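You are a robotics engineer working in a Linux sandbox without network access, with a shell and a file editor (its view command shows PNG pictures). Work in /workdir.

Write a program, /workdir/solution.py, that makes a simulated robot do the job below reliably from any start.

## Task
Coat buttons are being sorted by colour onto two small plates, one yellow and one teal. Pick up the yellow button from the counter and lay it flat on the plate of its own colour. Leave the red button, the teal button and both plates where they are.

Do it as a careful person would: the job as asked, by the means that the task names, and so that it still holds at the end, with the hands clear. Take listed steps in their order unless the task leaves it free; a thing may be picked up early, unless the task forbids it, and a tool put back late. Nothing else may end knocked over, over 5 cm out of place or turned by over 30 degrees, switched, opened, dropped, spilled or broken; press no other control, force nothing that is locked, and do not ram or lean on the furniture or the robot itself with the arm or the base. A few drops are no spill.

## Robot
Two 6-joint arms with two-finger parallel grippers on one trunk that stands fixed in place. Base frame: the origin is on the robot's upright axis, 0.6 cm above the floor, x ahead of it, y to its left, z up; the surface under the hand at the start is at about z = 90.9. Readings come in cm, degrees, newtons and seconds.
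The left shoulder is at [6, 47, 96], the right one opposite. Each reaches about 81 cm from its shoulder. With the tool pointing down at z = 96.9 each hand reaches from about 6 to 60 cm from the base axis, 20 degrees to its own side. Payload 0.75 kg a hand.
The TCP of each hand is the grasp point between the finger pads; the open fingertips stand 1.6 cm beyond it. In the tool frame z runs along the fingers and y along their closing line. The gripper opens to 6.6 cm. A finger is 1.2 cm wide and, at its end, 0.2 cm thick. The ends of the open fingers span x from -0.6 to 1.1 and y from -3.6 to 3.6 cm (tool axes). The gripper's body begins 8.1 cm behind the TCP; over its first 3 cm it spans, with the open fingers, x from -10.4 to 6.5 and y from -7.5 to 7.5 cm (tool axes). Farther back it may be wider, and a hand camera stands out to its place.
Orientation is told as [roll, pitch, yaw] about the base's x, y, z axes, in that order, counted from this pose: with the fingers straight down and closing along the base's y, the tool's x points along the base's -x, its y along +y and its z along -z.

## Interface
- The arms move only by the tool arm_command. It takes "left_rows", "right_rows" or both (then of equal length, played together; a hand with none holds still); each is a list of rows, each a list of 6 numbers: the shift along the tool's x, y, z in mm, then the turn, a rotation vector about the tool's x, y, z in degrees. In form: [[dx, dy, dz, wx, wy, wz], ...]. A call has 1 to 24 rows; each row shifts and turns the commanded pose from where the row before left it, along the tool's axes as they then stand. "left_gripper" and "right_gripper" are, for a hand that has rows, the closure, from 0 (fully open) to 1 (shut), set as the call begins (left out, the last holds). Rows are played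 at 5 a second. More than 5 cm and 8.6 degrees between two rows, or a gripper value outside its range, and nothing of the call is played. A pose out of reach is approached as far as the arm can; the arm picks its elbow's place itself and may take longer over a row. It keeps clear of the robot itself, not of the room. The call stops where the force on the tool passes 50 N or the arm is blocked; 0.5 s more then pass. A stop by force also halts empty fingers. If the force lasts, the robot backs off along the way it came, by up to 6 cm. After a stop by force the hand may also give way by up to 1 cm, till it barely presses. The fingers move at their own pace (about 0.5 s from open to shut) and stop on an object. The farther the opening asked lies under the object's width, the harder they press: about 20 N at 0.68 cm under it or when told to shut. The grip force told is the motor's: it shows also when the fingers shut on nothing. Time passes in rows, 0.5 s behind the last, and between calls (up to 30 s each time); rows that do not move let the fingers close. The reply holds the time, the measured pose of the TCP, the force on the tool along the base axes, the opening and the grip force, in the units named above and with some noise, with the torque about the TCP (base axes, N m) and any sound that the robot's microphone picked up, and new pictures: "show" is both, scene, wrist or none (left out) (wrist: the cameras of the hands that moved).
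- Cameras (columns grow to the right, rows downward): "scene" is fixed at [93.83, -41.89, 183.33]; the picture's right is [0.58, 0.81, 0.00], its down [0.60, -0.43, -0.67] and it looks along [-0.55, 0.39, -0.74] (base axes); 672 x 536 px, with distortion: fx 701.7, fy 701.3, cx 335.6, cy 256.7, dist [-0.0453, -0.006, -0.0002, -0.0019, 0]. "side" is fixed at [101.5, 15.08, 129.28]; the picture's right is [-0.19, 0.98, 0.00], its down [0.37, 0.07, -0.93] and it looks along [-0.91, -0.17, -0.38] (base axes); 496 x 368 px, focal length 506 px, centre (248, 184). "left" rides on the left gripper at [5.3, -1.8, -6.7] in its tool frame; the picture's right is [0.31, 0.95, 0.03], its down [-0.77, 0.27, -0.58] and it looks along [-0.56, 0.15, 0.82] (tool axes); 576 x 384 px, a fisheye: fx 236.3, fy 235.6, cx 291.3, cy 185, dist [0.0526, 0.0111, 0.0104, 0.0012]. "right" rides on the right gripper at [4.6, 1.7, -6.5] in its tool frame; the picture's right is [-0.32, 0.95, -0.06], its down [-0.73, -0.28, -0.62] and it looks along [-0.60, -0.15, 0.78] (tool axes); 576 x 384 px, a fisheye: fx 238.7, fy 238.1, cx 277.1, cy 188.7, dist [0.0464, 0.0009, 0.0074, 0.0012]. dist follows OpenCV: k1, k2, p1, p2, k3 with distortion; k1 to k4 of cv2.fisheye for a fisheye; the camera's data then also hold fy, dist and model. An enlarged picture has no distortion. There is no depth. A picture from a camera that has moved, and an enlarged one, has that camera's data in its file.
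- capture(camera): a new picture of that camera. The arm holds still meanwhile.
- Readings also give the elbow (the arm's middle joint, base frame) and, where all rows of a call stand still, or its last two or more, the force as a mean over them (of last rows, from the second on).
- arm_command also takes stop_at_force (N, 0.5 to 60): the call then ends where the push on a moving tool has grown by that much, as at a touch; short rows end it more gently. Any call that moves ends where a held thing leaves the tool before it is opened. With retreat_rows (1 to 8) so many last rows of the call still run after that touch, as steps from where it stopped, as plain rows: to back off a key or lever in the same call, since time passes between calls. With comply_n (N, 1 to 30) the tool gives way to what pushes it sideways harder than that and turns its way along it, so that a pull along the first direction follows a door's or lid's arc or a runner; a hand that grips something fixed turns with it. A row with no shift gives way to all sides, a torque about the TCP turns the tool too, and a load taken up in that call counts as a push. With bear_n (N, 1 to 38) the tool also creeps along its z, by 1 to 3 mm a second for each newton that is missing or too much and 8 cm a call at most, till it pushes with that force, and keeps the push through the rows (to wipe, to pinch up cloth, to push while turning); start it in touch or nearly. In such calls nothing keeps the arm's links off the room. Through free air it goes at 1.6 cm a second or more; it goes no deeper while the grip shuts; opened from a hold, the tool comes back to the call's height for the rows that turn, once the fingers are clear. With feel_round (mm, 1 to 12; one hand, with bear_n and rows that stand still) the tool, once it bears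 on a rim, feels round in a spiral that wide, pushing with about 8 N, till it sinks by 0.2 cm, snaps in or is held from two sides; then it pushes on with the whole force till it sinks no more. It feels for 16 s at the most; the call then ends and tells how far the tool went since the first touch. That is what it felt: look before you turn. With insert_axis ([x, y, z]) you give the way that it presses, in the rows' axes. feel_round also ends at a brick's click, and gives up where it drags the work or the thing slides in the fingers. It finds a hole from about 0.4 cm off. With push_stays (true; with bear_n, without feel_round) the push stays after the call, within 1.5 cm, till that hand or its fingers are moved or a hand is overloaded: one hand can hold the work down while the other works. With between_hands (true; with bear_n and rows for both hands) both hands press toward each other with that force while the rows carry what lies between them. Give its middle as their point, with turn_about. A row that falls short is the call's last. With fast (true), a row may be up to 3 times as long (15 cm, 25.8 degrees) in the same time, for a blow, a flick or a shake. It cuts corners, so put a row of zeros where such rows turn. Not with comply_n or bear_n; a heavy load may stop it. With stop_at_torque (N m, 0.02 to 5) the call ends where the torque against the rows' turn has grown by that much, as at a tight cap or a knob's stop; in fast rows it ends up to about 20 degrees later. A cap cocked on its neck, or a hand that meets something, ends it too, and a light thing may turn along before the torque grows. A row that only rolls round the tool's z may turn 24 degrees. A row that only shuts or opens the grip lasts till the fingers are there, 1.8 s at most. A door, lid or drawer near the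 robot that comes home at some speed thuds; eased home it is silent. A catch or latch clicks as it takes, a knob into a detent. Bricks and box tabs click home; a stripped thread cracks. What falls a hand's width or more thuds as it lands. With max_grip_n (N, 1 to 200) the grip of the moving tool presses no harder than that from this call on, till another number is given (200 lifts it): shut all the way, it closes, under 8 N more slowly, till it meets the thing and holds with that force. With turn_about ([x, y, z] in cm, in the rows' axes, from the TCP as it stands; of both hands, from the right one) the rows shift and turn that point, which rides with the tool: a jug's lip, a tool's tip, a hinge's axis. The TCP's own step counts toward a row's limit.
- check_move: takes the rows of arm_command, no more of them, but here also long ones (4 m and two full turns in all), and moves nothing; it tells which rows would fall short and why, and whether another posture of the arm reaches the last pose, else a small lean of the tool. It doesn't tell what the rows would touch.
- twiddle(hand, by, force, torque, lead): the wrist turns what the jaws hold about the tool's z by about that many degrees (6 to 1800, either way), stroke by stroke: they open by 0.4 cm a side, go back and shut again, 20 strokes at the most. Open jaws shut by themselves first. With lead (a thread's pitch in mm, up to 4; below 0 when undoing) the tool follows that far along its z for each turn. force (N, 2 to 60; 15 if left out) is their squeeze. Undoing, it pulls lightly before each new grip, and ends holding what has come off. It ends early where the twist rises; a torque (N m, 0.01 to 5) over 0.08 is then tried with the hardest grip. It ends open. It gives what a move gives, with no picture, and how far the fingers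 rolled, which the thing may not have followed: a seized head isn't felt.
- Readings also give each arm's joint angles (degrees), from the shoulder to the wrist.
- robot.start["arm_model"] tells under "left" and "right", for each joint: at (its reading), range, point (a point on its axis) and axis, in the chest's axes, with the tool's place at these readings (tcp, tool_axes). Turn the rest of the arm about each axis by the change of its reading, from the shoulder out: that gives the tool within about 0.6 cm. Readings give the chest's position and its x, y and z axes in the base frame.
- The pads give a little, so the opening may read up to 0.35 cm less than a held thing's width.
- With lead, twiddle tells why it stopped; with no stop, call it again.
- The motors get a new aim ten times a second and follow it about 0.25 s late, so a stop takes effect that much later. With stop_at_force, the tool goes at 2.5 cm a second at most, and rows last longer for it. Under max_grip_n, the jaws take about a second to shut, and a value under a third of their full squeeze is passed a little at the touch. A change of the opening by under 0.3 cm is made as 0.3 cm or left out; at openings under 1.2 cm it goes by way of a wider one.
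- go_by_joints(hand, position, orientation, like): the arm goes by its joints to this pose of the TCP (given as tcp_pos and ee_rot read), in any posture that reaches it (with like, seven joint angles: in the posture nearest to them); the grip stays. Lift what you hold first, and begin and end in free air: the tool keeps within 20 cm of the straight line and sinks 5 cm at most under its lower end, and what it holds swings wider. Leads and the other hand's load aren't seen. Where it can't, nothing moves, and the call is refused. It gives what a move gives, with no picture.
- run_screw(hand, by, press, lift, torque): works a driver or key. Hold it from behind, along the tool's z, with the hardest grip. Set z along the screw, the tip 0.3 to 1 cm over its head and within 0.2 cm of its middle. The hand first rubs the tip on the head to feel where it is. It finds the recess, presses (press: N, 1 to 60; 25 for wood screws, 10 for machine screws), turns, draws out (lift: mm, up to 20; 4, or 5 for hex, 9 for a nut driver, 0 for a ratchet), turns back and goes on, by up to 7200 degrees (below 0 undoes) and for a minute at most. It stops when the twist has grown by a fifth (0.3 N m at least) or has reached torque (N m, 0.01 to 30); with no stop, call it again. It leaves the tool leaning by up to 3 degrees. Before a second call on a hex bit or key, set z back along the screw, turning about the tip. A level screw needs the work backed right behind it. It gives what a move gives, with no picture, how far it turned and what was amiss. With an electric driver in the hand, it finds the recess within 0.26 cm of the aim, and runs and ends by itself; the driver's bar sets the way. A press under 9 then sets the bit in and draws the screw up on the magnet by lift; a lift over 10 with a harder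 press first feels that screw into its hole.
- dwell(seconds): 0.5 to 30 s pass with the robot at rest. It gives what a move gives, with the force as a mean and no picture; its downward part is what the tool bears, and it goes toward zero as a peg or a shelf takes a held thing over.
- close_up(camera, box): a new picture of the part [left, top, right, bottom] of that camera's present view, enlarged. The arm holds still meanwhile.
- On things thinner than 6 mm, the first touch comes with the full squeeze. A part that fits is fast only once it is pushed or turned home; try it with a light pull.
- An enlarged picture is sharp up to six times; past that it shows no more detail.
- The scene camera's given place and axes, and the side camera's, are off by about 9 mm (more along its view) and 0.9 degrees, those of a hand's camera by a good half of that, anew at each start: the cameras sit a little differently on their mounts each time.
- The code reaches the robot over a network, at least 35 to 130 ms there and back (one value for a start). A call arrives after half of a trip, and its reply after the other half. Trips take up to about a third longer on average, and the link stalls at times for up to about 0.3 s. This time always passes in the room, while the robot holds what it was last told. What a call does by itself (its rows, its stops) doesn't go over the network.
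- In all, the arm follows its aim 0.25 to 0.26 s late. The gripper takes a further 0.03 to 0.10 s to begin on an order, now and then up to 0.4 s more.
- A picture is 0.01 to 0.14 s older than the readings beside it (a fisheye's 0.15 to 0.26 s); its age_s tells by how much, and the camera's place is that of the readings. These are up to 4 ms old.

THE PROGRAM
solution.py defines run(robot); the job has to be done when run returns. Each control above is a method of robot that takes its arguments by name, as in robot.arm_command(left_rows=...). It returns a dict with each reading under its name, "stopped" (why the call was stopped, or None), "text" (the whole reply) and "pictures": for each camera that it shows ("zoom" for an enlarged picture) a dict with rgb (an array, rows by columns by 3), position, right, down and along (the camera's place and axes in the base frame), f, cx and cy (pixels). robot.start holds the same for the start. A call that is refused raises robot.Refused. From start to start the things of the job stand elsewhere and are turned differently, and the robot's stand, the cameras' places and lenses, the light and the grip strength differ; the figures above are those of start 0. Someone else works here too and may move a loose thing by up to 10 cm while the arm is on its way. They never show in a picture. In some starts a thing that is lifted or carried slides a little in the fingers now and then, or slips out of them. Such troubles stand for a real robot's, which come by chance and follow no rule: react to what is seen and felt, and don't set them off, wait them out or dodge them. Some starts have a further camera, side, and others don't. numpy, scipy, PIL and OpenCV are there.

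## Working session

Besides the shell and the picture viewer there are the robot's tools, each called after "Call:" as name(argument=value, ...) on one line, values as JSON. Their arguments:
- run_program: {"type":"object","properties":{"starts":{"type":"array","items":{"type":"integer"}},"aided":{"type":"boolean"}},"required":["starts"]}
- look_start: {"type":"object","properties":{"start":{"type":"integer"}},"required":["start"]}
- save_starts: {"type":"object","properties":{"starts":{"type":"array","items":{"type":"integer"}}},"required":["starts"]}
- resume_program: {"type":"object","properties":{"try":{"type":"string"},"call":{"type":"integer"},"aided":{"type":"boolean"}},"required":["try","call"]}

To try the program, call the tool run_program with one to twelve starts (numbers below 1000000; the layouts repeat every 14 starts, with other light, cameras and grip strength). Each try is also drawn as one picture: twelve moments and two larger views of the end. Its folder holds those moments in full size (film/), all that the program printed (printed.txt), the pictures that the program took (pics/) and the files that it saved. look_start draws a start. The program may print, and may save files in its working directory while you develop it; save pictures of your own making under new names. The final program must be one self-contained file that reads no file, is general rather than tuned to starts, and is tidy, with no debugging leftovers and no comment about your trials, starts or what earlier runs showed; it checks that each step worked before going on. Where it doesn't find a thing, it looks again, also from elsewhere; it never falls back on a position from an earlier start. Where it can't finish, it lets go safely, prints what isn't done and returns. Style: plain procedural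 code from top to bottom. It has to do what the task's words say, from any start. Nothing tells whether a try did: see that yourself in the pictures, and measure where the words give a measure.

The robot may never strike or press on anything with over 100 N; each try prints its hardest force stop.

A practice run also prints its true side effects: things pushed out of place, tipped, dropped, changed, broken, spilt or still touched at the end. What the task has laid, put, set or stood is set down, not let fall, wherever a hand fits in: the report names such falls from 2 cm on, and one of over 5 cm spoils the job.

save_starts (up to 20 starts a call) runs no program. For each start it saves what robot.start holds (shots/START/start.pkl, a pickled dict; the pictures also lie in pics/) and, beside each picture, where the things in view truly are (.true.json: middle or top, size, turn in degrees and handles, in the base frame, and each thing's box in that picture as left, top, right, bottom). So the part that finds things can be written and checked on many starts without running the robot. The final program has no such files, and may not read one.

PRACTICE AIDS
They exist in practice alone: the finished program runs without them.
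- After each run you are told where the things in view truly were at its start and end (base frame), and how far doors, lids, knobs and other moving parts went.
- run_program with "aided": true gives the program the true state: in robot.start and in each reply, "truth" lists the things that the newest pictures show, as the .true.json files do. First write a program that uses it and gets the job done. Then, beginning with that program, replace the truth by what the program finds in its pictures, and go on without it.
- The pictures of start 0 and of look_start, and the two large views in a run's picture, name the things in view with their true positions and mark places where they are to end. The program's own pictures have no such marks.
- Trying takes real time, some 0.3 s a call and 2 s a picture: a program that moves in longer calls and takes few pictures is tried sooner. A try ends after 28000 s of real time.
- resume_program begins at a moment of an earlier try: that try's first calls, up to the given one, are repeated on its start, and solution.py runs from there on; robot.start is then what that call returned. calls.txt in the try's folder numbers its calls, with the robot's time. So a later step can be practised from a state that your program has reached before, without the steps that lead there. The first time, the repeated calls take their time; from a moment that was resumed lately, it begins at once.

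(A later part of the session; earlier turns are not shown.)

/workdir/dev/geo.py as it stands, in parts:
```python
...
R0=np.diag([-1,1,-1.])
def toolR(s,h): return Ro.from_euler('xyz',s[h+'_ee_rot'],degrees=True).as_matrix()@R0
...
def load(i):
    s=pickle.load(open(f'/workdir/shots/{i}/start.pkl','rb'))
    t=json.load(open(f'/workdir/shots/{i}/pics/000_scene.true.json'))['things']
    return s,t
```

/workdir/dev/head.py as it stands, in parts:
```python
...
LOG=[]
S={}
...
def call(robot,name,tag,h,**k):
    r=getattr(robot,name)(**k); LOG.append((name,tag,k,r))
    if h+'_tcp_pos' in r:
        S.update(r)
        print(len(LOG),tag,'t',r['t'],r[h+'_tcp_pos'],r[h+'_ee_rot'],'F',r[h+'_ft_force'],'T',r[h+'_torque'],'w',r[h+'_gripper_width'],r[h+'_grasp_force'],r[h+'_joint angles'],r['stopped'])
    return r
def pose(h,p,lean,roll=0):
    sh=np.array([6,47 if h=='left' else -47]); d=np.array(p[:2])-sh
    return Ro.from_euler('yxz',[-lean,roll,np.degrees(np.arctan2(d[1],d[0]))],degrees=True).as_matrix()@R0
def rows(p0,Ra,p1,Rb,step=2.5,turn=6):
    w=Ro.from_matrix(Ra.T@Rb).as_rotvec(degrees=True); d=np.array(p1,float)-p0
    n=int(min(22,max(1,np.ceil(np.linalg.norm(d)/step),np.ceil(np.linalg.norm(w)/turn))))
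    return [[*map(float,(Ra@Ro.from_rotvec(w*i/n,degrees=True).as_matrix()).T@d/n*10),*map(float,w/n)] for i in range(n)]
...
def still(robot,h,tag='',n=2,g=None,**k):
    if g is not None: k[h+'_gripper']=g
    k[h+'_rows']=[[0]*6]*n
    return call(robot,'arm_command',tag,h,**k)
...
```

Call:
run_program(starts=[0], aided=true)

```text
start 0: the program ran to its end; ended at 30 s after 30 calls; force stops 0; side effects: button is still touched; picture: runs/003_start0/film.png
truly, at the start (base frame, cm): coat button middle [33.1, 7.6, 91.1], turned 29.0 degrees; used plate middle [47.1, 3.1, 91.9], turned 3.0 degrees; coat button middle [40.6, -9.0, 91.1], turned 95.0 degrees; small plate middle [51.4, 27.1, 91.9], turned 95.0 degrees; coat button middle [51.4, 27.1, 91.6], turned 95.0 degrees; slow cooker dial middle [30.1, 45.2, 96.9], turned to 0.0 degrees (shut 0.0, open 150.0); slow cooker lid middle [43.7, 51.5, 111.5], turned -65.0 degrees; slow cooker middle [43.6, 51.5, 100.2], turned -65.0 degrees
truly, at the end (base frame, cm): coat button middle [33.0, 7.9, 92.7], turned 23.0 degrees; used plate middle [47.1, 3.1, 91.9], turned 3.0 degrees; dishwasher program dial middle [27.4, 12.1, 79.6], turned to 0.0 degrees (shut 0.0, open 240.0); coat button middle [40.6, -9.0, 91.1], turned 95.0 degrees; small plate middle [51.4, 27.1, 91.9], turned 95.0 degrees; coat button middle [51.4, 27.1, 91.6], turned 95.0 degrees
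truly, parts that move: slow cooker dial turns from 0 (shut) to 150 (open) degrees: 0 at the start, 0 to 0 on the way, 0 at the end; dishwasher program dial turns from 0 (shut) to 240 (open) degrees: 0 at the start, 0 to 0 on the way, 0 at the end
.74, 94.9] [-0.3, -10.9, -55.5] F [5.4, -10.1, 4.6] T [0.3, 0.11, -0.09] w 3.6 0.1 [55.3, 18.2, 0.0, 87.6, 0.3, 63.4, -0.3] None
   want [33.    7.74 94.6 ] [ -0.3 -10.9 -55.5]
19 step t 19.6 [33.04, 7.71, 94.79] [-0.3, -11.2, -55.5] F [4.8, -8.2, 5.2] T [0.31, 0.11, -0.1] w 3.6 0.0 [55.3, 18.2, 0.0, 87.8, 0.3, 62.9, -0.3] None
   want [33.04  7.71 94.49] [ -0.3 -11.2 -55.5]
20 step t 20.4 [33.04, 7.72, 94.61] [-0.3, -11.3, -55.4] F [3.6, -7.3, 5.7] T [0.31, 0.14, -0.02] w 3.6 0.1 [55.3, 18.2, 0.0, 88.2, 0.3, 62.4, -0.3] None
   want [33.04  7.72 94.31] [ -0.3 -11.3 -55.4]
21 step t 21.2 [33.02, 7.77, 94.37] [-0.3, -11.3, -55.3] F [3.8, -5.9, 6.6] T [0.3, 0.12, -0.07] w 3.6 0.1 [55.3, 18.2, 0.0, 88.7, 0.3, 61.8, -0.2] None
   want [33.02  7.77 94.07] [ -0.3 -11.3 -55.3]
22 step t 22.0 [33.02, 7.73, 94.25] [-0.3, -11.5, -55.3] F [4.3, -5.2, 5.9] T [0.29, 0.12, -0.05] w 3.6 0.1 [55.3, 18.2, 0.0, 88.9, 0.3, 61.4, -0.2] None
   want [33.02  7.73 93.95] [ -0.3 -11.5 -55.3]
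23 step t 22.8 [32.97, 7.82, 93.92] [-0.3, -11.5, -55.3] F [2.6, -5.7, 5.1] T [0.31, 0.08, -0.04] w 3.6 0.1 [55.3, 18.2, 0.0, 89.6, 0.3, 60.7, -0.2] None
   want [32.97  7.82 93.62] [ -0.3 -11.5 -55.3]
24 step t 23.6 [32.98, 7.81, 93.78] [-0.3, -11.7, -55.3] F [3.0, -4.1, 6.4] T [0.26, 0.08, -0.02] w 3.6 0.0 [55.3, 18.2, 0.0, 89.9, 0.3, 60.3, -0.2] None
   want [32.98  7.81 93.48] [ -0.3 -11.7 -55.3]
25 step t 24.4 [33.0, 7.78, 93.63] [-0.3, -11.8, -55.3] F [1.1, -4.2, 6.7] T [0.33, 0.13, -0.03] w 3.6 0.0 [55.3, 18.2, 0.0, 90.1, 0.3, 59.9, -0.2] None
   want [33.    7.78 93.33] [ -0.3 -11.8 -55.3]
26 step t 25.2 [32.96, 7.85, 93.3] [-0.3, -11.9, -55.3] F [0.7, -4.4, 6.3] T [0.33, 0.13, 0.01] w 3.6 0.1 [55.3, 18.3, 0.0, 90.7, 0.3, 59.2, -0.2] None
   want [32.96  7.85 93.  ] [ -0.3 -11.9 -55.3]
27 step t 26.0 [33.0, 7.8, 93.06] [-0.3, -11.9, -55.3] F [1.9, -3.0, 5.8] T [0.3, 0.11, -0.04] w 3.6 0.0 [55.3, 18.6, 0.0, 90.7, 0.3, 58.9, -0.2] None
   want [33.    7.8  92.76] [ -0.3 -11.9 -55.3]
28 step t 26.8 [33.0, 7.76, 92.76] [-0.3, -11.8, -55.3] F [2.7, -3.2, 7.1] T [0.33, 0.12, -0.02] w 3.6 0.0 [55.3, 18.8, 0.0, 91.0, 0.3, 58.4, -0.2] None
30 shut t 28.5 [33.01, 7.77, 92.73] [-0.3, -11.8, -55.3] F [1.5, -1.6, 6.3] T [0.19, 0.28, 0.04] w 2.25 19.8 [55.3, 18.8, 0.0, 91.0, 0.3, 58.4, -0.2] None
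   want [33.01  7.77 96.73] [ -0.3 -11.8 -55.3]
31 lift t 29.9 [32.78, 8.08, 94.36] [-0.3, -9.2, -55.3] F [-1.7, 1.8, -8.9] T [-0.32, -0.11, 0.04] w 2.25 19.8 [55.3, 18.7, 0.0, 87.6, 0.3, 64.5, -0.2] None
```

```bash
cd /workdir; ls runs/003_start0 runs/003_start0/pics; head -c 7000 runs/003_start0/printed.txt
```

```text
runs/003_start0:
calls.txt
film
film.png
log.pkl
pics
printed.txt
solution.py

runs/003_start0/pics:
000_left.json
000_left.png
000_right.json
000_right.png
000_scene.json
000_scene.png
000_side.json
000_side.png
008_left.json
008_left.png
008_scene.json
008_scene.png
009_left.json
009_left.png
010_left.json
010_left.png
011_zoom.json
011_zoom.png
012_left.json
012_left.png
016_left.json
016_left.png
016_scene.json
016_scene.png
017_left.json
017_left.png
032_left.json
032_left.png
033_left.json
033_left.png
033_scene.json
033_scene.png
034_left.json
034_left.png
034_scene.json
034_scene.png
<class 'list'> [{'name': 'coat button', 'centre': [33.1, 7.6, 91.1], 'size': [2.4, 2.4, 0.4], 'yaw': 29.0, 'tilt': 0, 'foot_top_z': [90.9, 91.3]}, {'name': 'used plate', 'centre': [47.1, 3.1, 91.9], 'size': [17.6, 17.6, 2.0], 'yaw': 3.0, 'tilt': 0, 'foot_top_z': [90.9, 92.9]}, {'name': 'coat button', 'centre': [40.6, -9.0, 91.1], 'size': [2.4, 2.4, 0.4], 'yaw': 95.0, 'tilt': 0, 'foot_top_z': [90.9, 91.3]}, {'name': 'small plate', 'centre': [51.4, 27.1, 91.9], 'size': [17.6, 17.6, 2.0], 'yaw': 95.0, 'tilt': 0, 'foot_top_z': [90.9, 92.9]}, {'name': 'coat button', 'centre': [51.4, 27.1, 91.6], 'size': [2.4, 2.4
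   want [ 28 -35 113] [0. 0. 0.]
2 park t 3.2 [28.1, -34.82, 112.78] [0.3, 0.3, 0.1] F [10.2, 5.9, 7.2] T [0.1, -0.42, -0.09] w 6.6 0.1 [28.5, -18.8, 0.0, 96.4, 0.4, 102.5, 28.5] None
   want [ 41.63   8.94 101.9 ] [  0.   -15.   -46.89]
3 over plate t 5.6 [41.37, 9.19, 102.22] [0.1, -14.6, -46.6] F [-15.2, 14.9, -5.8] T [0.28, 0.15, 0.07] w 6.6 0.1 [47.0, 22.0, 0.0, 68.1, -0.2, 75.4, 0.4] None
4 still t 6.6 [41.41, 9.16, 102.25] [0.2, -14.7, -46.7] F [-14.9, 14.5, -6.6] T [0.31, 0.14, 0.02] w 6.6 0.1 [47.0, 22.0, 0.0, 67.9, -0.2, 75.3, 0.3] None
5 still t 7.6 [41.41, 9.16, 102.25] [0.2, -14.7, -46.7] F [-14.4, 15.4, -6.2] T [0.3, 0.11, 0.01] w 6.6 0.0 [47.0, 22.0, 0.0, 67.9, -0.2, 75.3, 0.3] None
t: 7.6
left_tcp_pos: [41.41, 9.16, 102.25]
left_ee_rot: [0.2, -14.7, -46.7]
left_ft_force: [-14.4, 15.4, -6.2]
left_mean force: [-15.39, 14.72, -6.68]
left_torque: [0.3, 0.11, 0.01]
left_gripper_width: 6.6
left_grasp_force: 0.0
left_joint angles: [47.0, 22.0, 0.0, 67.9, -0.2, 75.3, 0.3]
left_elbow: [17.41, 34.7, 121.61]
right_tcp_pos: [28.1, -34.87, 112.77]
right_ee_rot: [0.3, 0.3, 0.0]
right_ft_force: [10.5, 5.9, 6.2]
right_mean force: [10.44, 6.63, 7.36]
right_torque: [0.08, -0.4, -0.05]
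right_gripper_width: 6.6
right_grasp_force: 0.0
right_joint angles: [28.4, -18.8, 0.0, 96.5, 0.4, 102.5, 28.5]
right_elbow: [2.51, -48.89, 126.3]
left joints allow a turn about the tool's z of: [170.0, -170.0]
chest position: [-0.0, 0.0, 95.99]
chest axes: [[1.0, 0.0, 0.0], [0.0, 1.0, 0.0], [0.0, 0.0, 1.0]]
   want [41.63  8.94 97.9 ] [  0.   -15.   -46.89]
6 over plate t 8.6 [41.86, 8.69, 98.68] [0.0, -15.8, -47.2] F [2.2, -3.4, 6.7] T [0.27, 0.13, 0.01] w 6.6 0.2 [46.9, 23.0, 0.0, 73.4, 0.0, 67.7, -0.4] None
   want [41.63  8.94 97.9 ] [  0.   -15.   -46.89]
7 corr t 9.4 [41.61, 8.99, 97.5] [-0.1, -15.1, -46.8] F [4.2, -5.6, 7.9] T [0.14, 0.3, -0.01] w 6.6 0.0 [46.9, 23.0, 0.0, 75.5, 0.0, 66.3, 0.0] None
   want [41.63  8.94 97.9 ] [  0.   -15.   -46.89]
8 corr t 10.2 [41.5, 9.11, 97.45] [-0.1, -14.6, -46.8] F [-10.4, 11.0, -5.2] T [-0.26, -0.15, 0.0] w 6.6 0.0 [46.9, 23.0, 0.0, 75.6, 0.0, 66.8, 0.0] None
taken ['stopped', 'text', 'taken', 'truth', 'pictures']
10 half t 11.7 [41.49, 9.16, 97.45] [0.0, -14.5, -46.8] F [-12.9, 14.0, -4.6] T [-0.28, -0.13, 0.03] w 3.3 0.0 [46.9, 23.0, 0.0, 75.6, 0.0, 66.9, 0.0] None
2.93 times; it has an f, cx and cy of its own {'position': array([ 35.43,  12.98, 102.54]), 'right': array([ 0.49,  0.86, -0.11]), 'down': array([ 0.61, -0.25,  0.75]), 'along': array([ 0.62, -0.44, -0.65]), 'f': 691.5, 'cx': 292.3, 'cy': 402.2, 'age_s': 0.229, 'rgb': (576, 576, 3)}
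12 shut t 13.2 [41.49, 9.17, 97.44] [0.1, -14.5, -46.9] F [-13.8, 13.9, -5.6] T [-0.34, -0.12, -0.01] w 0.0 15.8 [46.9, 23.0, 0.0, 75.6, -0.1, 66.9, 0.0] None
   want [33.1  7.6 96.9] [  0.   -10.   -55.48]
13 over button t 14.6 [33.74, 7.37, 95.49] [0.1, -9.0, -55.2] F [12.1, -17.2, 0.2] T [-0.22, -0.21, 0.02] w 3.6 0.1 [55.0, 20.4, 0.0, 82.7, -0.1, 68.0, -0.1] None
   want [33.1  7.6 96.9] [  0.   -10.   -55.48]
14 corr t 15.4 [32.95, 7.4, 96.9] [0.1, -10.0, -55.7] F [12.1, -15.4, 0.3] T [-0.3, -0.12, 0.01] w 3.6 0.1 [55.7, 18.3, 0.0, 83.3, -0.1, 68.5, 0.0] None
   want [33.1  7.6 96.9] [  0.   -10.   -55.48]
15 corr t 16.2 [32.95, 7.45, 96.92] [0.1, -9.9, -55.7] F [10.8, -16.0, -0.5] T [-0.25, -0.21, 0.0] w 3.6 0.1 [55.8, 18.3, 0.0, 83.3, -0.1, 68.6, 0.0] None
   want [33.1  7.6 94.4] [  0.   -10.   -55.48]
16 down t 17.2 [33.02, 7.66, 95.4] [-0.2, -10.7, -55.5] F [7.4, -11.4, 5.0] T [0.31, 0.1, -0.04] w 3.6 0.2 [55.4, 18.2, 0.0, 86.6, 0.3, 64.6, -0.3] None
   want [33.02  7.66 95.1 ] [ -0.2 -10.7 -55.5]
17 step t 18.0 [33.07, 7.67, 95.29] [-0.3, -10.9, -55.5] F [5.7, -10.0, 3.9] T [0.32, 0.12, -0.07] w 3.6 0.1 [55.4, 18.2, 0.0, 86.8, 0.3, 64.2, -0.3] None
   want [33.07  7.67 94.99] [ -0.3 -10.9 -55.5]
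18 step t 18.8 [33.0, 7.74, 94.9] [-0.3, -10.9, -55.5] F [5.4, -10.1, 4.6] T [0.3, 0.11, -0.09] w 3.6 0.1 [55.3, 18.2, 0.0, 87.6, 0.3, 63.4, -0.3] None
   want [33.    7.74 94.6 ] [ -0.3 -10.9 -55.5]
19 step t 19.6 [33.04, 7.71, 94.79] [-0.3, -11.2, -55.5] F [4.8, -8.2, 5.2] T [0.31, 0.11, -0.1] w 3.6 0.0 [55.3, 18.2, 0.0, 87.8, 0.3, 62.9, -0.3] None
   want [33.04  7.71 94.49] [ -0.3 -11.2 -55.5]
20 step t 20.4 [33.04, 7.72, 94.61] [-0.3, -11.3, -55.4] F [3.6, -7.3, 5.7] T [0.31, 0.14, -0.02] w 3.6 0.1 [55.3, 18.2, 0.0, 88.2, 0.3, 62.4, -0.3] None
   want [33.04  7.72 94.31] [ -0.3 -11.3 -55.4]
21 step t 21.2 [33.02, 7.77, 94.37] [-0.3, -11.3, -55.3] F [3.8, -5.9, 6.6] T [0.3, 0.12, -0.07] w 3.6 0.1 [55.3, 18.2, 0.0, 88.7, 0.3, 61.8, -0.2] None
   want [33.02  7.77 94.07] [ -0.3 -11.3 -55.3]
22 step t 22.0 [33.02, 7.73, 94.25] [-0.3, -11.5, -55.3] F [4.3, -5.2, 5.9] T [0.29, 0.12, -0.05] w 3.6 0.1 [55.3, 18.2, 0.0, 88.9, 0.3, 61.4, -0.2] None
   want [33.02  7.73 93.95] [ -0.3 -11.5 -55.3]
23 step t 22.8 [32.97, 7.82, 93.92] [-0.3, -11.5, -55.3] F [2.6, -5.7, 5.1] T [0.31, 0.08, -0.04] w 3.6 0.1 [55.3, 18.2, 0.0, 89.6, 0.3, 60.7, -0.2] None
   want [32.97  7.82 93.62] [ -0.3 -11.5 -55.3]
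24 step t 23.6 [32.98, 7.81, 93.78] [-0.3, -11.7, -55.3] F [3.0, -4.1, 6.4] T [0.26, 0.08, -0.02] w 3.6 0.0 [55.3, 18.2, 0.0, 89.9, 0.3, 60.3, -0.2] None
   want [32.98  7.81 93.48] [ -0.3 -11.7 -55.3]
25 step t 24.4 [33.0, 7.78, 93.63] [-0.3, -11.8, -55.3] F [1.1, -4.2, 6.7] T [0.33, 0.13, -0.03] w 3.6 0.0 [55.3, 18.2, 0.0, 90.1, 0.3, 59.9, -0.2] None
   want [33.    7.78 93.33] [ -0.3 -11.8 -55.3]
26 step t 25.2 [32.96, 7.85, 93.3] [-0.3, -11.9, -55.3] F [0.7, -4.4, 6.3] T [0.33, 0.13, 0.01] w 3.6 0.1 [55.3, 18.3, 0.0, 90.7, 0.3, 59.2, -0.2] None
   want [32.96  7.85 93.  ] [ -0.3 -11.9 -55.3]
27 step t 26.0 [33.0, 7.8, 93.06] [-0.3, -11.9, -55.3] F [1.9, -3.0, 5.8] T [0.3, 0.11, -0.04] w 3.6 0.0 [55.3, 18.6, 0.0, 90.7, 0.3, 58.9, -0.2] None
   want [33.    7.8  92.76] [ -0.3 -11.9 -55.3]
28 step t 26.8 [33.0, 7.76, 92.76] [-0.3, -11.8, -55.3] F [2.7, -3.2, 7.1] T [0.33, 0.12, -0.02] w 3.6 0.0 [55.3, 18.8, 0.0, 91.0, 0.3, 58.4, -0.2] None
30 shut t 28.5 [33.01, 7.77, 92.73] [-0.3, -11.8, -55.3] F [1.5, -1.6, 6.3] T [0.19, 0.28, 0.04] w 2.25 19.8 [55.3, 18.8, 0.0, 91.0, 0.3, 58.4, -0.2] None
   want [33.01  7.77 96.73] [ -0.3 -11.8 -55.3]
31 lift t 29.9 [32.78, 8.08, 94.36] [-0.3, -9.2, -55.3] F [-1.7, 1.8, -8.9] T [-0.32, -0.11, 0.04] w 2.25 19.8 [55.3, 18.7, 0.0, 87.6, 0.3, 64.5, -0.2] None
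```

View /workdir/runs/003_start0/film.png

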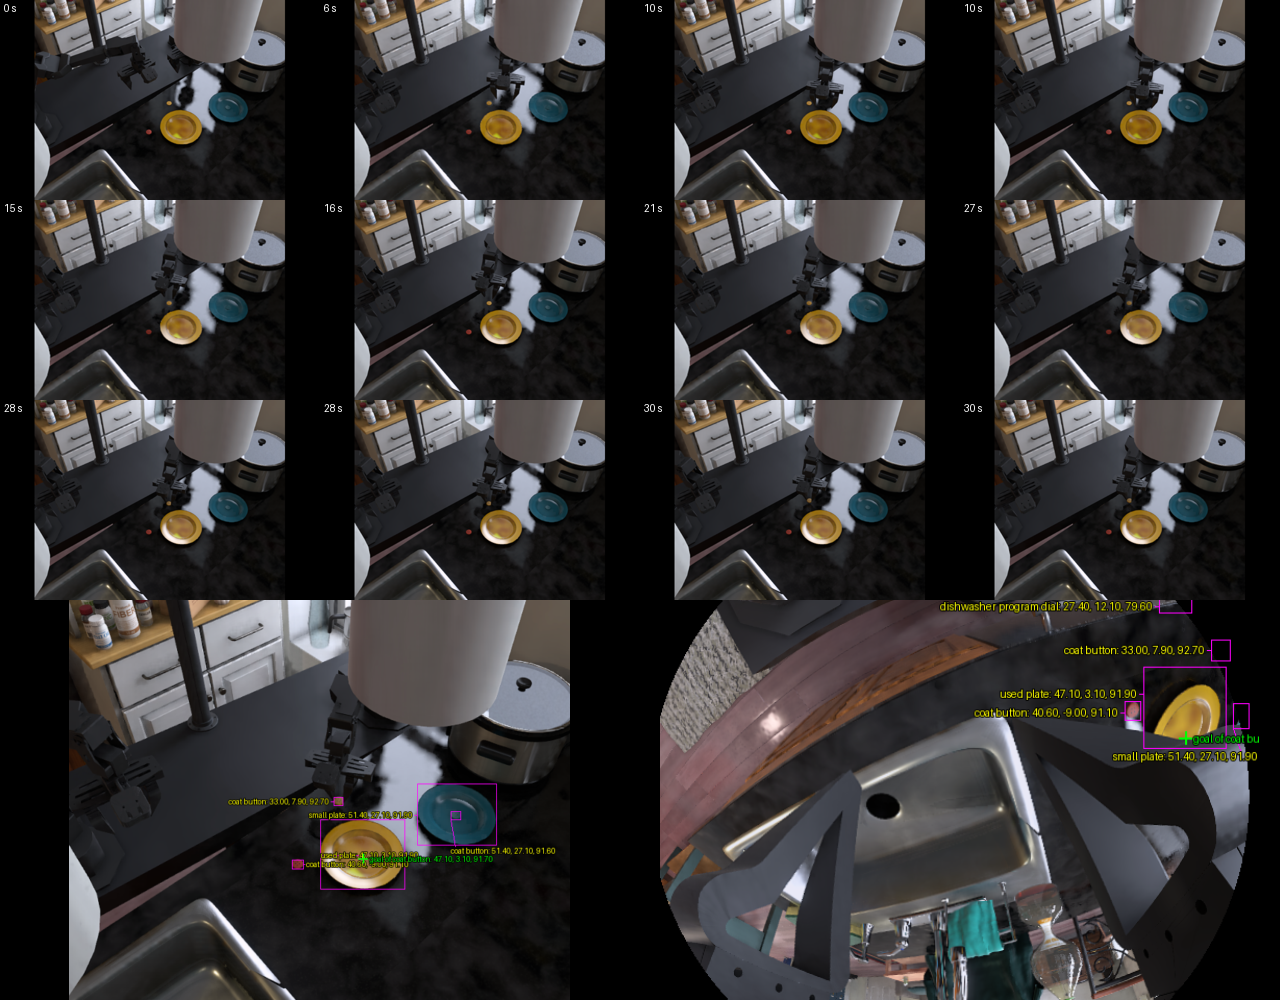

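```bash
cd /workdir; cat > dev/mont.py <<'E'
import sys
from PIL import Image
out,cols=sys.argv[1],int(sys.argv[2]); ims=[Image.open(f) for f in sys.argv[3:]]
w=max(i.width for i in ims); rows=[ims[i:i+cols] for i in range(0,len(ims),cols)]
W=Image.new('RGB',(w*cols,sum(max(i.height for i in r) for r in rows))); y=0
for r in rows:
    for j,i in enumerate(r): W.paste(i,(w*j,y))
    y+=max(i.height for i in r)
W.save(out)
E
cd runs/003_start0/pics; python3 /workdir/dev/mont.py /workdir/pics/a.png 3 009_left.png 010_left.png 012_left.png 016_left.png 032_left.png 034_left.png 011_zoom.png
```

```text
(no output)
```

View /workdir/pics/a.png

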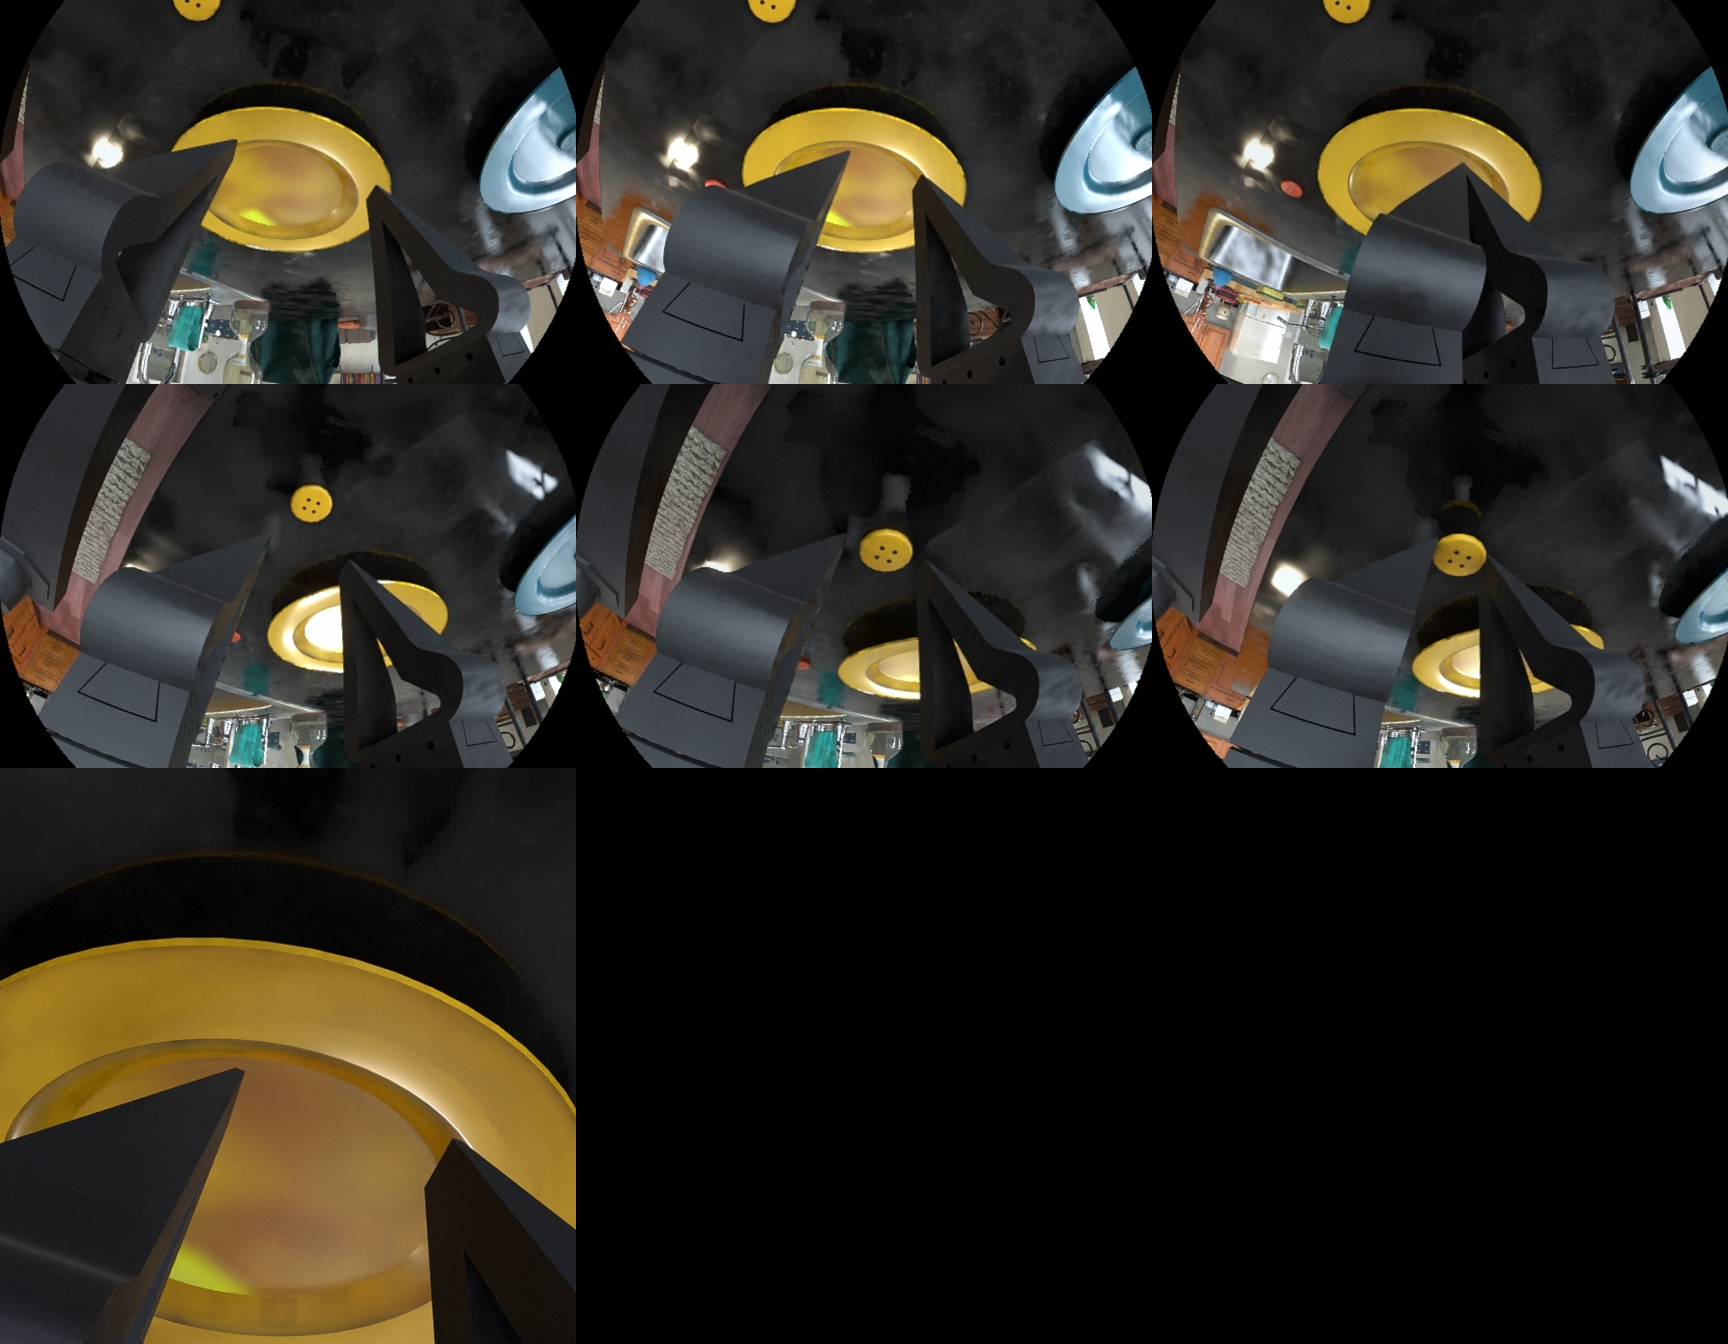

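```bash
cd /workdir/dev; cat > fr.py <<'E'
from geo import *
import sys
def fk(m,q,chest):
    R=np.eye(3); t=np.array(chest,float); ax=[];pt=[]
    for a,p,q0,qi in zip(m['axis'],m['point'],m['at'],q):
        a=np.array(a);p=np.array(p)
        ax.append(R@a);pt.append(R@p+t)
        Q=Ro.from_rotvec(a*(qi-q0),degrees=True).as_matrix()
        t=t+R@(p-Q@p); R=R@Q
    P=R@m['tcp']+t; T=Ro.from_matrix(R@np.array(m['tool_axes']).T).as_matrix()
    J=np.array([np.r_[np.cross(a,P-p)*np.pi/180,a] for a,p in zip(ax,pt)]).T
    return P,T,J
def ik(m,q,chest,P,R):
    q=np.array(q,float)
    for _ in range(8):
        p,r,J=fk(m,q,chest)
        q+=np.linalg.pinv(J)@np.r_[P-p,Ro.from_matrix(R@r.T).as_rotvec(degrees=True)]
    return q
if __name__=='__main__':
    L=pickle.load(open(sys.argv[1]+'/log.pkl','rb')); h=sys.argv[2]
    s=L[0][3]; m=s['arm_model'][h]; ch=s['chest position']
    P=np.array(s[h+'_tcp_pos']); R=R0.copy(); P[2]+=0.6
    print(fk(m,s[h+'_joint angles'],ch)[:2],toolR(s,h))
    ix=[0,1,3,4,5,6]; qp=np.array(s[h+'_joint angles'])
    for n,tag,k,r in L[1:]:
        if h+'_rows' not in k: continue
        for row in k[h+'_rows']:
            P=P+R@row[:3]/10; R=R@Ro.from_rotvec(row[3:],degrees=True).as_matrix()
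        q=np.array(r[h+'_joint angles']); qc=ik(m,q,ch,P,R); p,_,J=fk(m,q,ch)
        tau=J[:3].T@r[h+'_ft_force']*180/np.pi/100+J[3:].T@r[h+'_torque']
        print('%-11s'%tag,'dq',(q-qp)[ix],'lead',(qc-q)[ix],'tau',tau[ix],'fk',p-r[h+'_tcp_pos']); qp=q
E
python3 fr.py ../runs/003_start0 left
```

```text
(array([ 31.59,  16.18, 107.87]), array([[-1.  , -0.01, -0.01],
       [-0.01,  1.  ,  0.01],
       [ 0.01,  0.01, -1.  ]])) [[-1.   -0.01 -0.01]
 [-0.01  1.    0.01]
 [ 0.01  0.01 -1.  ]]
over plate  dq [ -3.3  13.1  -7.   -0.2 -21.5 -50.2] lead [-0.12  0.08 -0.86  0.25 -0.53 -0.76] tau [0.41 1.99 6.46 0.11 4.71 0.05] fk [-0.01 -0.01 -0.04]
still       dq [ 0.   0.  -0.2  0.  -0.1 -0.1] lead [-0.12  0.08 -0.66  0.25 -0.43 -0.66] tau [ 0.49  2.43  6.64  0.09  4.67 -0.01] fk [ 0.02 -0.05  0.07]
still       dq [0. 0. 0. 0. 0. 0.] lead [-0.12  0.08 -0.66  0.25 -0.43 -0.66] tau [-0.01  2.18  6.53 -0.11  4.68 -0.02] fk [ 0.02 -0.05  0.07]
over plate  dq [-0.1  1.   5.5  0.2 -7.6 -0.7] lead [-0.12  0.27  0.36  0.36 -0.82 -0.37] tau [ 0.37 -3.12 -2.98  0.04 -0.85 -0.01] fk [ 0.01 -0.02  0.04]
corr        dq [ 0.   0.   2.1  0.  -1.4  0.4] lead [-0.09  0.33 -0.48  0.25  0.06 -0.4 ] tau [ 0.41 -3.7  -4.1   0.26 -1.45  0.02] fk [ 0.   -0.04  0.07]
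corr        dq [0.  0.  0.1 0.  0.5 0. ] lead [-0.04  0.38 -1.46  0.15  0.48 -0.39] tau [0.04 2.18 5.12 0.08 2.9  0.02] fk [-0.03 -0.01  0.01]
half        dq [0.  0.  0.  0.  0.1 0. ] lead [-0.04  0.38 -1.46  0.15  0.38 -0.39] tau [-0.11  1.81  5.84  0.07  3.62  0.05] fk [-0.04 -0.04  0.  ]
shut        dq [ 0.   0.   0.  -0.1  0.   0. ] lead [-0.04  0.38 -1.46  0.25  0.38 -0.39] tau [0.3  2.29 6.28 0.25 3.74 0.03] fk [-0.02 -0.02  0.01]
over button dq [ 8.1 -2.6  7.1  0.   1.1 -0.1] lead [ 0.42 -2.07 -0.29  0.22  0.55 -0.33] tau [-0.04 -0.5  -5.95 -0.05 -4.46  0.01] fk [0.02 0.04 0.01]
corr        dq [ 0.7 -2.1  0.6  0.   0.5  0.1] lead [ 0.16 -2.26 -0.05  0.29  0.49 -0.3 ] tau [-0.63 -0.28 -5.44 -0.18 -4.17  0.02] fk [ 0.07  0.05 -0.01]
corr        dq [0.1 0.  0.  0.  0.1 0. ] lead [-0.28 -2.41  0.18  0.43  0.31 -0.47] tau [ 0.04  0.09 -5.13 -0.02 -4.11 -0.  ] fk [-0.02 -0.02 -0.03]
down        dq [-0.4 -0.1  3.3  0.4 -4.  -0.3] lead [-0.16 -1.3   0.31  0.17 -0.22 -0.31] tau [ 0.21 -2.16 -5.03 -0.02 -2.54 -0.05] fk [-0.    0.01 -0.07]
step        dq [ 0.   0.   0.2  0.  -0.4  0. ] lead [-0.16 -1.14  0.47  0.18 -0.34 -0.31] tau [ 0.53 -1.62 -4.09  0.09 -2.06 -0.08] fk [-0.03 -0.03 -0.05]
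step        dq [-0.1  0.   0.8  0.  -0.8  0. ] lead [-0.06 -0.99  0.03  0.18 -0.05 -0.32] tau [ 0.7  -2.01 -4.35  0.14 -2.09 -0.1 ] fk [ 0.05  0.04 -0.06]
step        dq [ 0.   0.   0.2  0.  -0.5  0. ] lead [-0.06 -0.83  0.19  0.18 -0.07 -0.32] tau [ 0.44 -2.28 -4.02  0.03 -1.74 -0.11] fk [ 0.05  0.01 -0.03]
step        dq [ 0.   0.   0.4  0.  -0.5  0. ] lead [-0.06 -0.67  0.14  0.18 -0.08 -0.33] tau [ 0.58 -2.5  -3.79  0.15 -1.46 -0.03] fk [ 0.03  0.02 -0.05]
step        dq [ 0.   0.   0.5  0.  -0.6  0.1] lead [-0.06 -0.5  -0.02  0.18  0.01 -0.43] tau [ 0.18 -2.95 -3.82 -0.04 -1.32 -0.08] fk [ 0.03  0.   -0.05]
step        dq [ 0.   0.   0.2  0.  -0.4  0. ] lead [-0.06 -0.33  0.12  0.19 -0.1  -0.44] tau [-0.23 -2.63 -3.53 -0.17 -1.24 -0.06] fk [ 0.05  0.01 -0.02]
step        dq [ 0.   0.   0.7  0.  -0.7  0. ] lead [-0.06 -0.16 -0.24  0.19  0.09 -0.44] tau [ 0.56 -2.26 -3.13  0.08 -1.11 -0.06] fk [ 0.04  0.01 -0.04]
step        dq [ 0.   0.   0.3  0.  -0.4  0. ] lead [-0.06  0.02 -0.21  0.19 -0.02 -0.45] tau [-0.05 -2.9  -3.29 -0.1  -0.99 -0.03] fk [ 0.02  0.03 -0.04]
step        dq [ 0.   0.   0.2  0.  -0.4  0. ] lead [-0.06  0.2  -0.08  0.19 -0.13 -0.45] tau [ 0.73 -2.94 -3.02  0.18 -0.73 -0.04] fk [0.02 0.03 0.03]
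step        dq [ 0.   0.1  0.6  0.  -0.7  0. ] lead [-0.06  0.28 -0.36  0.2   0.07 -0.46] tau [ 0.9  -2.76 -2.88  0.26 -0.7  -0.01] fk [ 0.02  0.02 -0.02]
step        dq [ 0.   0.3  0.   0.  -0.3  0. ] lead [-0.06  0.17 -0.04  0.2  -0.14 -0.46] tau [ 0.11 -2.56 -2.62 -0.06 -0.62 -0.05] fk [ 0.03  0.   -0.01]
step        dq [ 0.   0.2  0.3  0.  -0.5  0. ] lead [-0.06  0.16 -0.03  0.2  -0.14 -0.47] tau [-0.17 -3.18 -3.19 -0.15 -0.77 -0.04] fk [ 0.04  0.04 -0.01]
shut        dq [0. 0. 0. 0. 0. 0.] lead [-0.06  0.16 -0.03  0.2  -0.14 -0.47] tau [-0.2  -2.75 -2.37  0.08 -0.37  0.07] fk [0.03 0.03 0.02]
lift        dq [ 0.  -0.1 -3.4  0.   6.1  0. ] lead [-0.06 -1.93 -1.28  0.17  0.6  -0.4 ] tau [0.14 3.92 3.21 0.16 0.44 0.05] fk [ 0.04  0.02 -0.  ]
```

```bash
cd /workdir; cat > dev/head2.py <<'E'
SLACK=np.array([0.15,0.95,0,0.45,0.1,0.25,0.05])
LAG={'left':np.zeros(7),'right':np.zeros(7)}
def fk(h,q):
    m=S['arm_model'][h]
    R=np.eye(3); t=np.array(S['chest position'],float); ax=[];pt=[]
    for a,p,q0,qi in zip(m['axis'],m['point'],m['at'],q):
        a=np.array(a);p=np.array(p)
        ax.append(R@a);pt.append(R@p+t)
        Q=Ro.from_rotvec(a*(qi-q0),degrees=True).as_matrix()
        t=t+R@(p-Q@p); R=R@Q
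    P=R@m['tcp']+t; T=Ro.from_matrix(R@np.array(m['tool_axes']).T).as_matrix()
    J=np.array([np.r_[np.cross(a,P-p)*np.pi/180,a] for a,p in zip(ax,pt)]).T
    return P,T,J
def go(robot,h,P,R,tag,step=2.0,g=None,**k):
    q0=np.array(S[h+'_joint angles']); q=q0.copy(); P=np.array(P,float)
    for _ in range(12):
        p,r,J=fk(h,q)
        d=np.linalg.pinv(J)@np.r_[P-p,Ro.from_matrix(R@r.T).as_rotvec(degrees=True)]
        q+=d*min(1,20/max(abs(d).max(),1e-9))
    need=q-q0
    want=np.where(abs(need)>0.2,np.sign(need)*SLACK,LAG[h])
    e=J@(want-LAG[h]); E=Ro.from_rotvec(e[3:],degrees=True).as_matrix()
    p0=np.array(S[h+'_tcp_pos']); Ra=toolR(S,h)
    k[h+'_rows']=(rows(p0,Ra,p0+e[:3],E@Ra,4,8)+rows(p0+e[:3],E@Ra,P+e[:3],E@R,step)+[[0]*6])
    if g is not None: k[h+'_gripper']=g
    r=robot.arm_command(**k); S.update(r); k['want']=(P,R); LOG.append(('arm_command',tag,k,r))
    left=want+q-np.array(r[h+'_joint angles'])
    LAG[h]=np.clip(left,-SLACK,SLACK)
    er=np.array(r[h+'_tcp_pos'])-P; a=-R[:2,0]/np.linalg.norm(R[:2,0])
    print('%2d %-7s'%(len(LOG)-1,tag),np.array(r[h+'_tcp_pos']),'err',np.array([er[:2]@a,er[:2]@[-a[1],a[0]],er[2]]),Ro.from_matrix(R.T@toolR(r,h)).as_rotvec(degrees=True).round(1),'F',r[h+'_ft_force'],r[h+'_gripper_width'],r['stopped'] or '')
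    return r
def lean_for(h,p):
    d=np.hypot(p[0]-6,p[1]-(47 if h=='left' else -47))
    for l in range(5,33):
        if np.hypot(d-20*np.sin(np.radians(l)),p[2]+20*np.cos(np.radians(l))-96)<59.2: break
    return l
def proj(p,X):
    K=np.array([[p['f'],0,p['cx']],[0,p.get('fy',p['f']),p['cy']],[0,0,1.]])
    X=(np.atleast_2d(X)-p['position'])@np.column_stack([p['right'],p['down'],p['along']])
    return cv2.fisheye.projectPoints(X.reshape(-1,1,3),np.zeros(3),np.zeros(3),K,np.array(p['dist'],float))[0].reshape(-1,2)
def shots(robot,h,tag,X,half=55,snap=True):
    r=call(robot,'capture',tag,h,camera=h); p=r['pictures'][h]; c=proj(p,X)[0]
    if snap:
        hsv=cv2.cvtColor(p['rgb'],cv2.COLOR_RGB2HSV)
        n,l,st,ce=cv2.connectedComponentsWithStats(cv2.inRange(hsv,(12,70,70),(35,255,255)))
        o=[ce[i] for i in range(1,n) if 300<st[i,4]<4000 and np.linalg.norm(ce[i]-c)<50]
        if o: c=min(o,key=lambda x:np.linalg.norm(x-c))
    call(robot,'close_up',tag,h,camera=h,box=[int(c[0]-half),int(c[1]-half),int(c[0]+half),int(c[1]+half)])
def touch(robot,h,P,R,tag):
    zs=[S[h+'_tcp_pos'][2]]
    for i in range(14):
        go(robot,h,[P[0],P[1],zs[-1]-0.4],R,tag); zs.append(S[h+'_tcp_pos'][2])
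        if len(zs)>4 and zs[-5]-zs[-1]<0.4: break
E
cat dev/head.py dev/head2.py - > solution.py <<'E'
def main(robot):
    T=robot.start['truth']
    b=np.array([t for t in T if t['name']=='coat button'][0]['centre']); pl=np.array([t for t in T if t['name']=='used plate'][0]['centre'])
    z=b[2]-0.2
    h=min(('left','right'),key=lambda h:max(lean_for(h,b+[0,0,5]),lean_for(h,pl+[0,0,4]))); o='right' if h=='left' else 'left'
    sg=1 if h=='left' else -1
    if -sg*S[o+'_tcp_pos'][1]<30: go(robot,o,[24,-sg*32,116],R0,'park',step=3)
    P=np.array([*pl[:2],z+9]); d=P[:2]-[6,47*sg]; d/=np.linalg.norm(d); P[:2]-=d*7
    R=pose(h,P,lean_for(h,P))
    go(robot,h,P,R,'view');go(robot,h,P,R,'view')
    go(robot,h,P,R,'view',g=0.42)
    shots(robot,h,'tips',S[h+'_tcp_pos']+toolR(S,h)@[0.6,0,1.6],half=90,snap=False)
    ln=max(lean_for(h,b+[0,0,6]),lean_for(h,pl+[0,0,4])-8); print('lean',ln,lean_for(h,pl+[0,0,4]))
    R=pose(h,b,ln); G=b-R@[0.1,0,1.45]
    go(robot,h,G+[0,0,5],R,'hover');go(robot,h,G+[0,0,5],R,'hover')
    shots(robot,h,'hover',b)
    b=np.array([t for t in LOG[-2][3]['truth'] if t['name']=='coat button'][0]['centre']); R=pose(h,b,ln); G=b-R@[0.1,0,1.45]
    go(robot,h,G+[0,0,1.5],R,'low');go(robot,h,G+[0,0,1.2],R,'low')
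    shots(robot,h,'low',b)
    touch(robot,h,G,R,'touch')
    shots(robot,h,'touch',b)
    G=np.array(S[h+'_tcp_pos'])
    still(robot,h,'shut',g=1,n=4)
    go(robot,h,G+[0,0,3.3],R,'lift',step=1);go(robot,h,G+[0,0,3.3],R,'lift',step=1)
    shots(robot,h,'held',S[h+'_tcp_pos']+toolR(S,h)@[0,0,1.4])
    R=pose(h,pl,max(ln,lean_for(h,pl+[0,0,4]))); Q=np.array([*pl[:2],z+0.7])-R@[0.1,0,1.45]
    go(robot,h,Q+[0,0,2.8],R,'carry',step=1.5);go(robot,h,Q+[0,0,2.8],R,'carry')
    shots(robot,h,'above',S[h+'_tcp_pos']+toolR(S,h)@[0,0,1.4],snap=False)
    go(robot,h,Q+[0,0,1.2],R,'lower')
    touch(robot,h,Q,R,'set')
    still(robot,h,'open',g=0.42,n=4)
    Q=np.array(S[h+'_tcp_pos']); X=Q+toolR(S,h)@[0,0,1.4]
    go(robot,h,Q+[0,0,3],R,'up',step=1)
    shots(robot,h,'placed',X,snap=False)
    call(robot,'capture','end',h,camera='scene')
    print('-'*3000)
E
```

```text
(no output)
```

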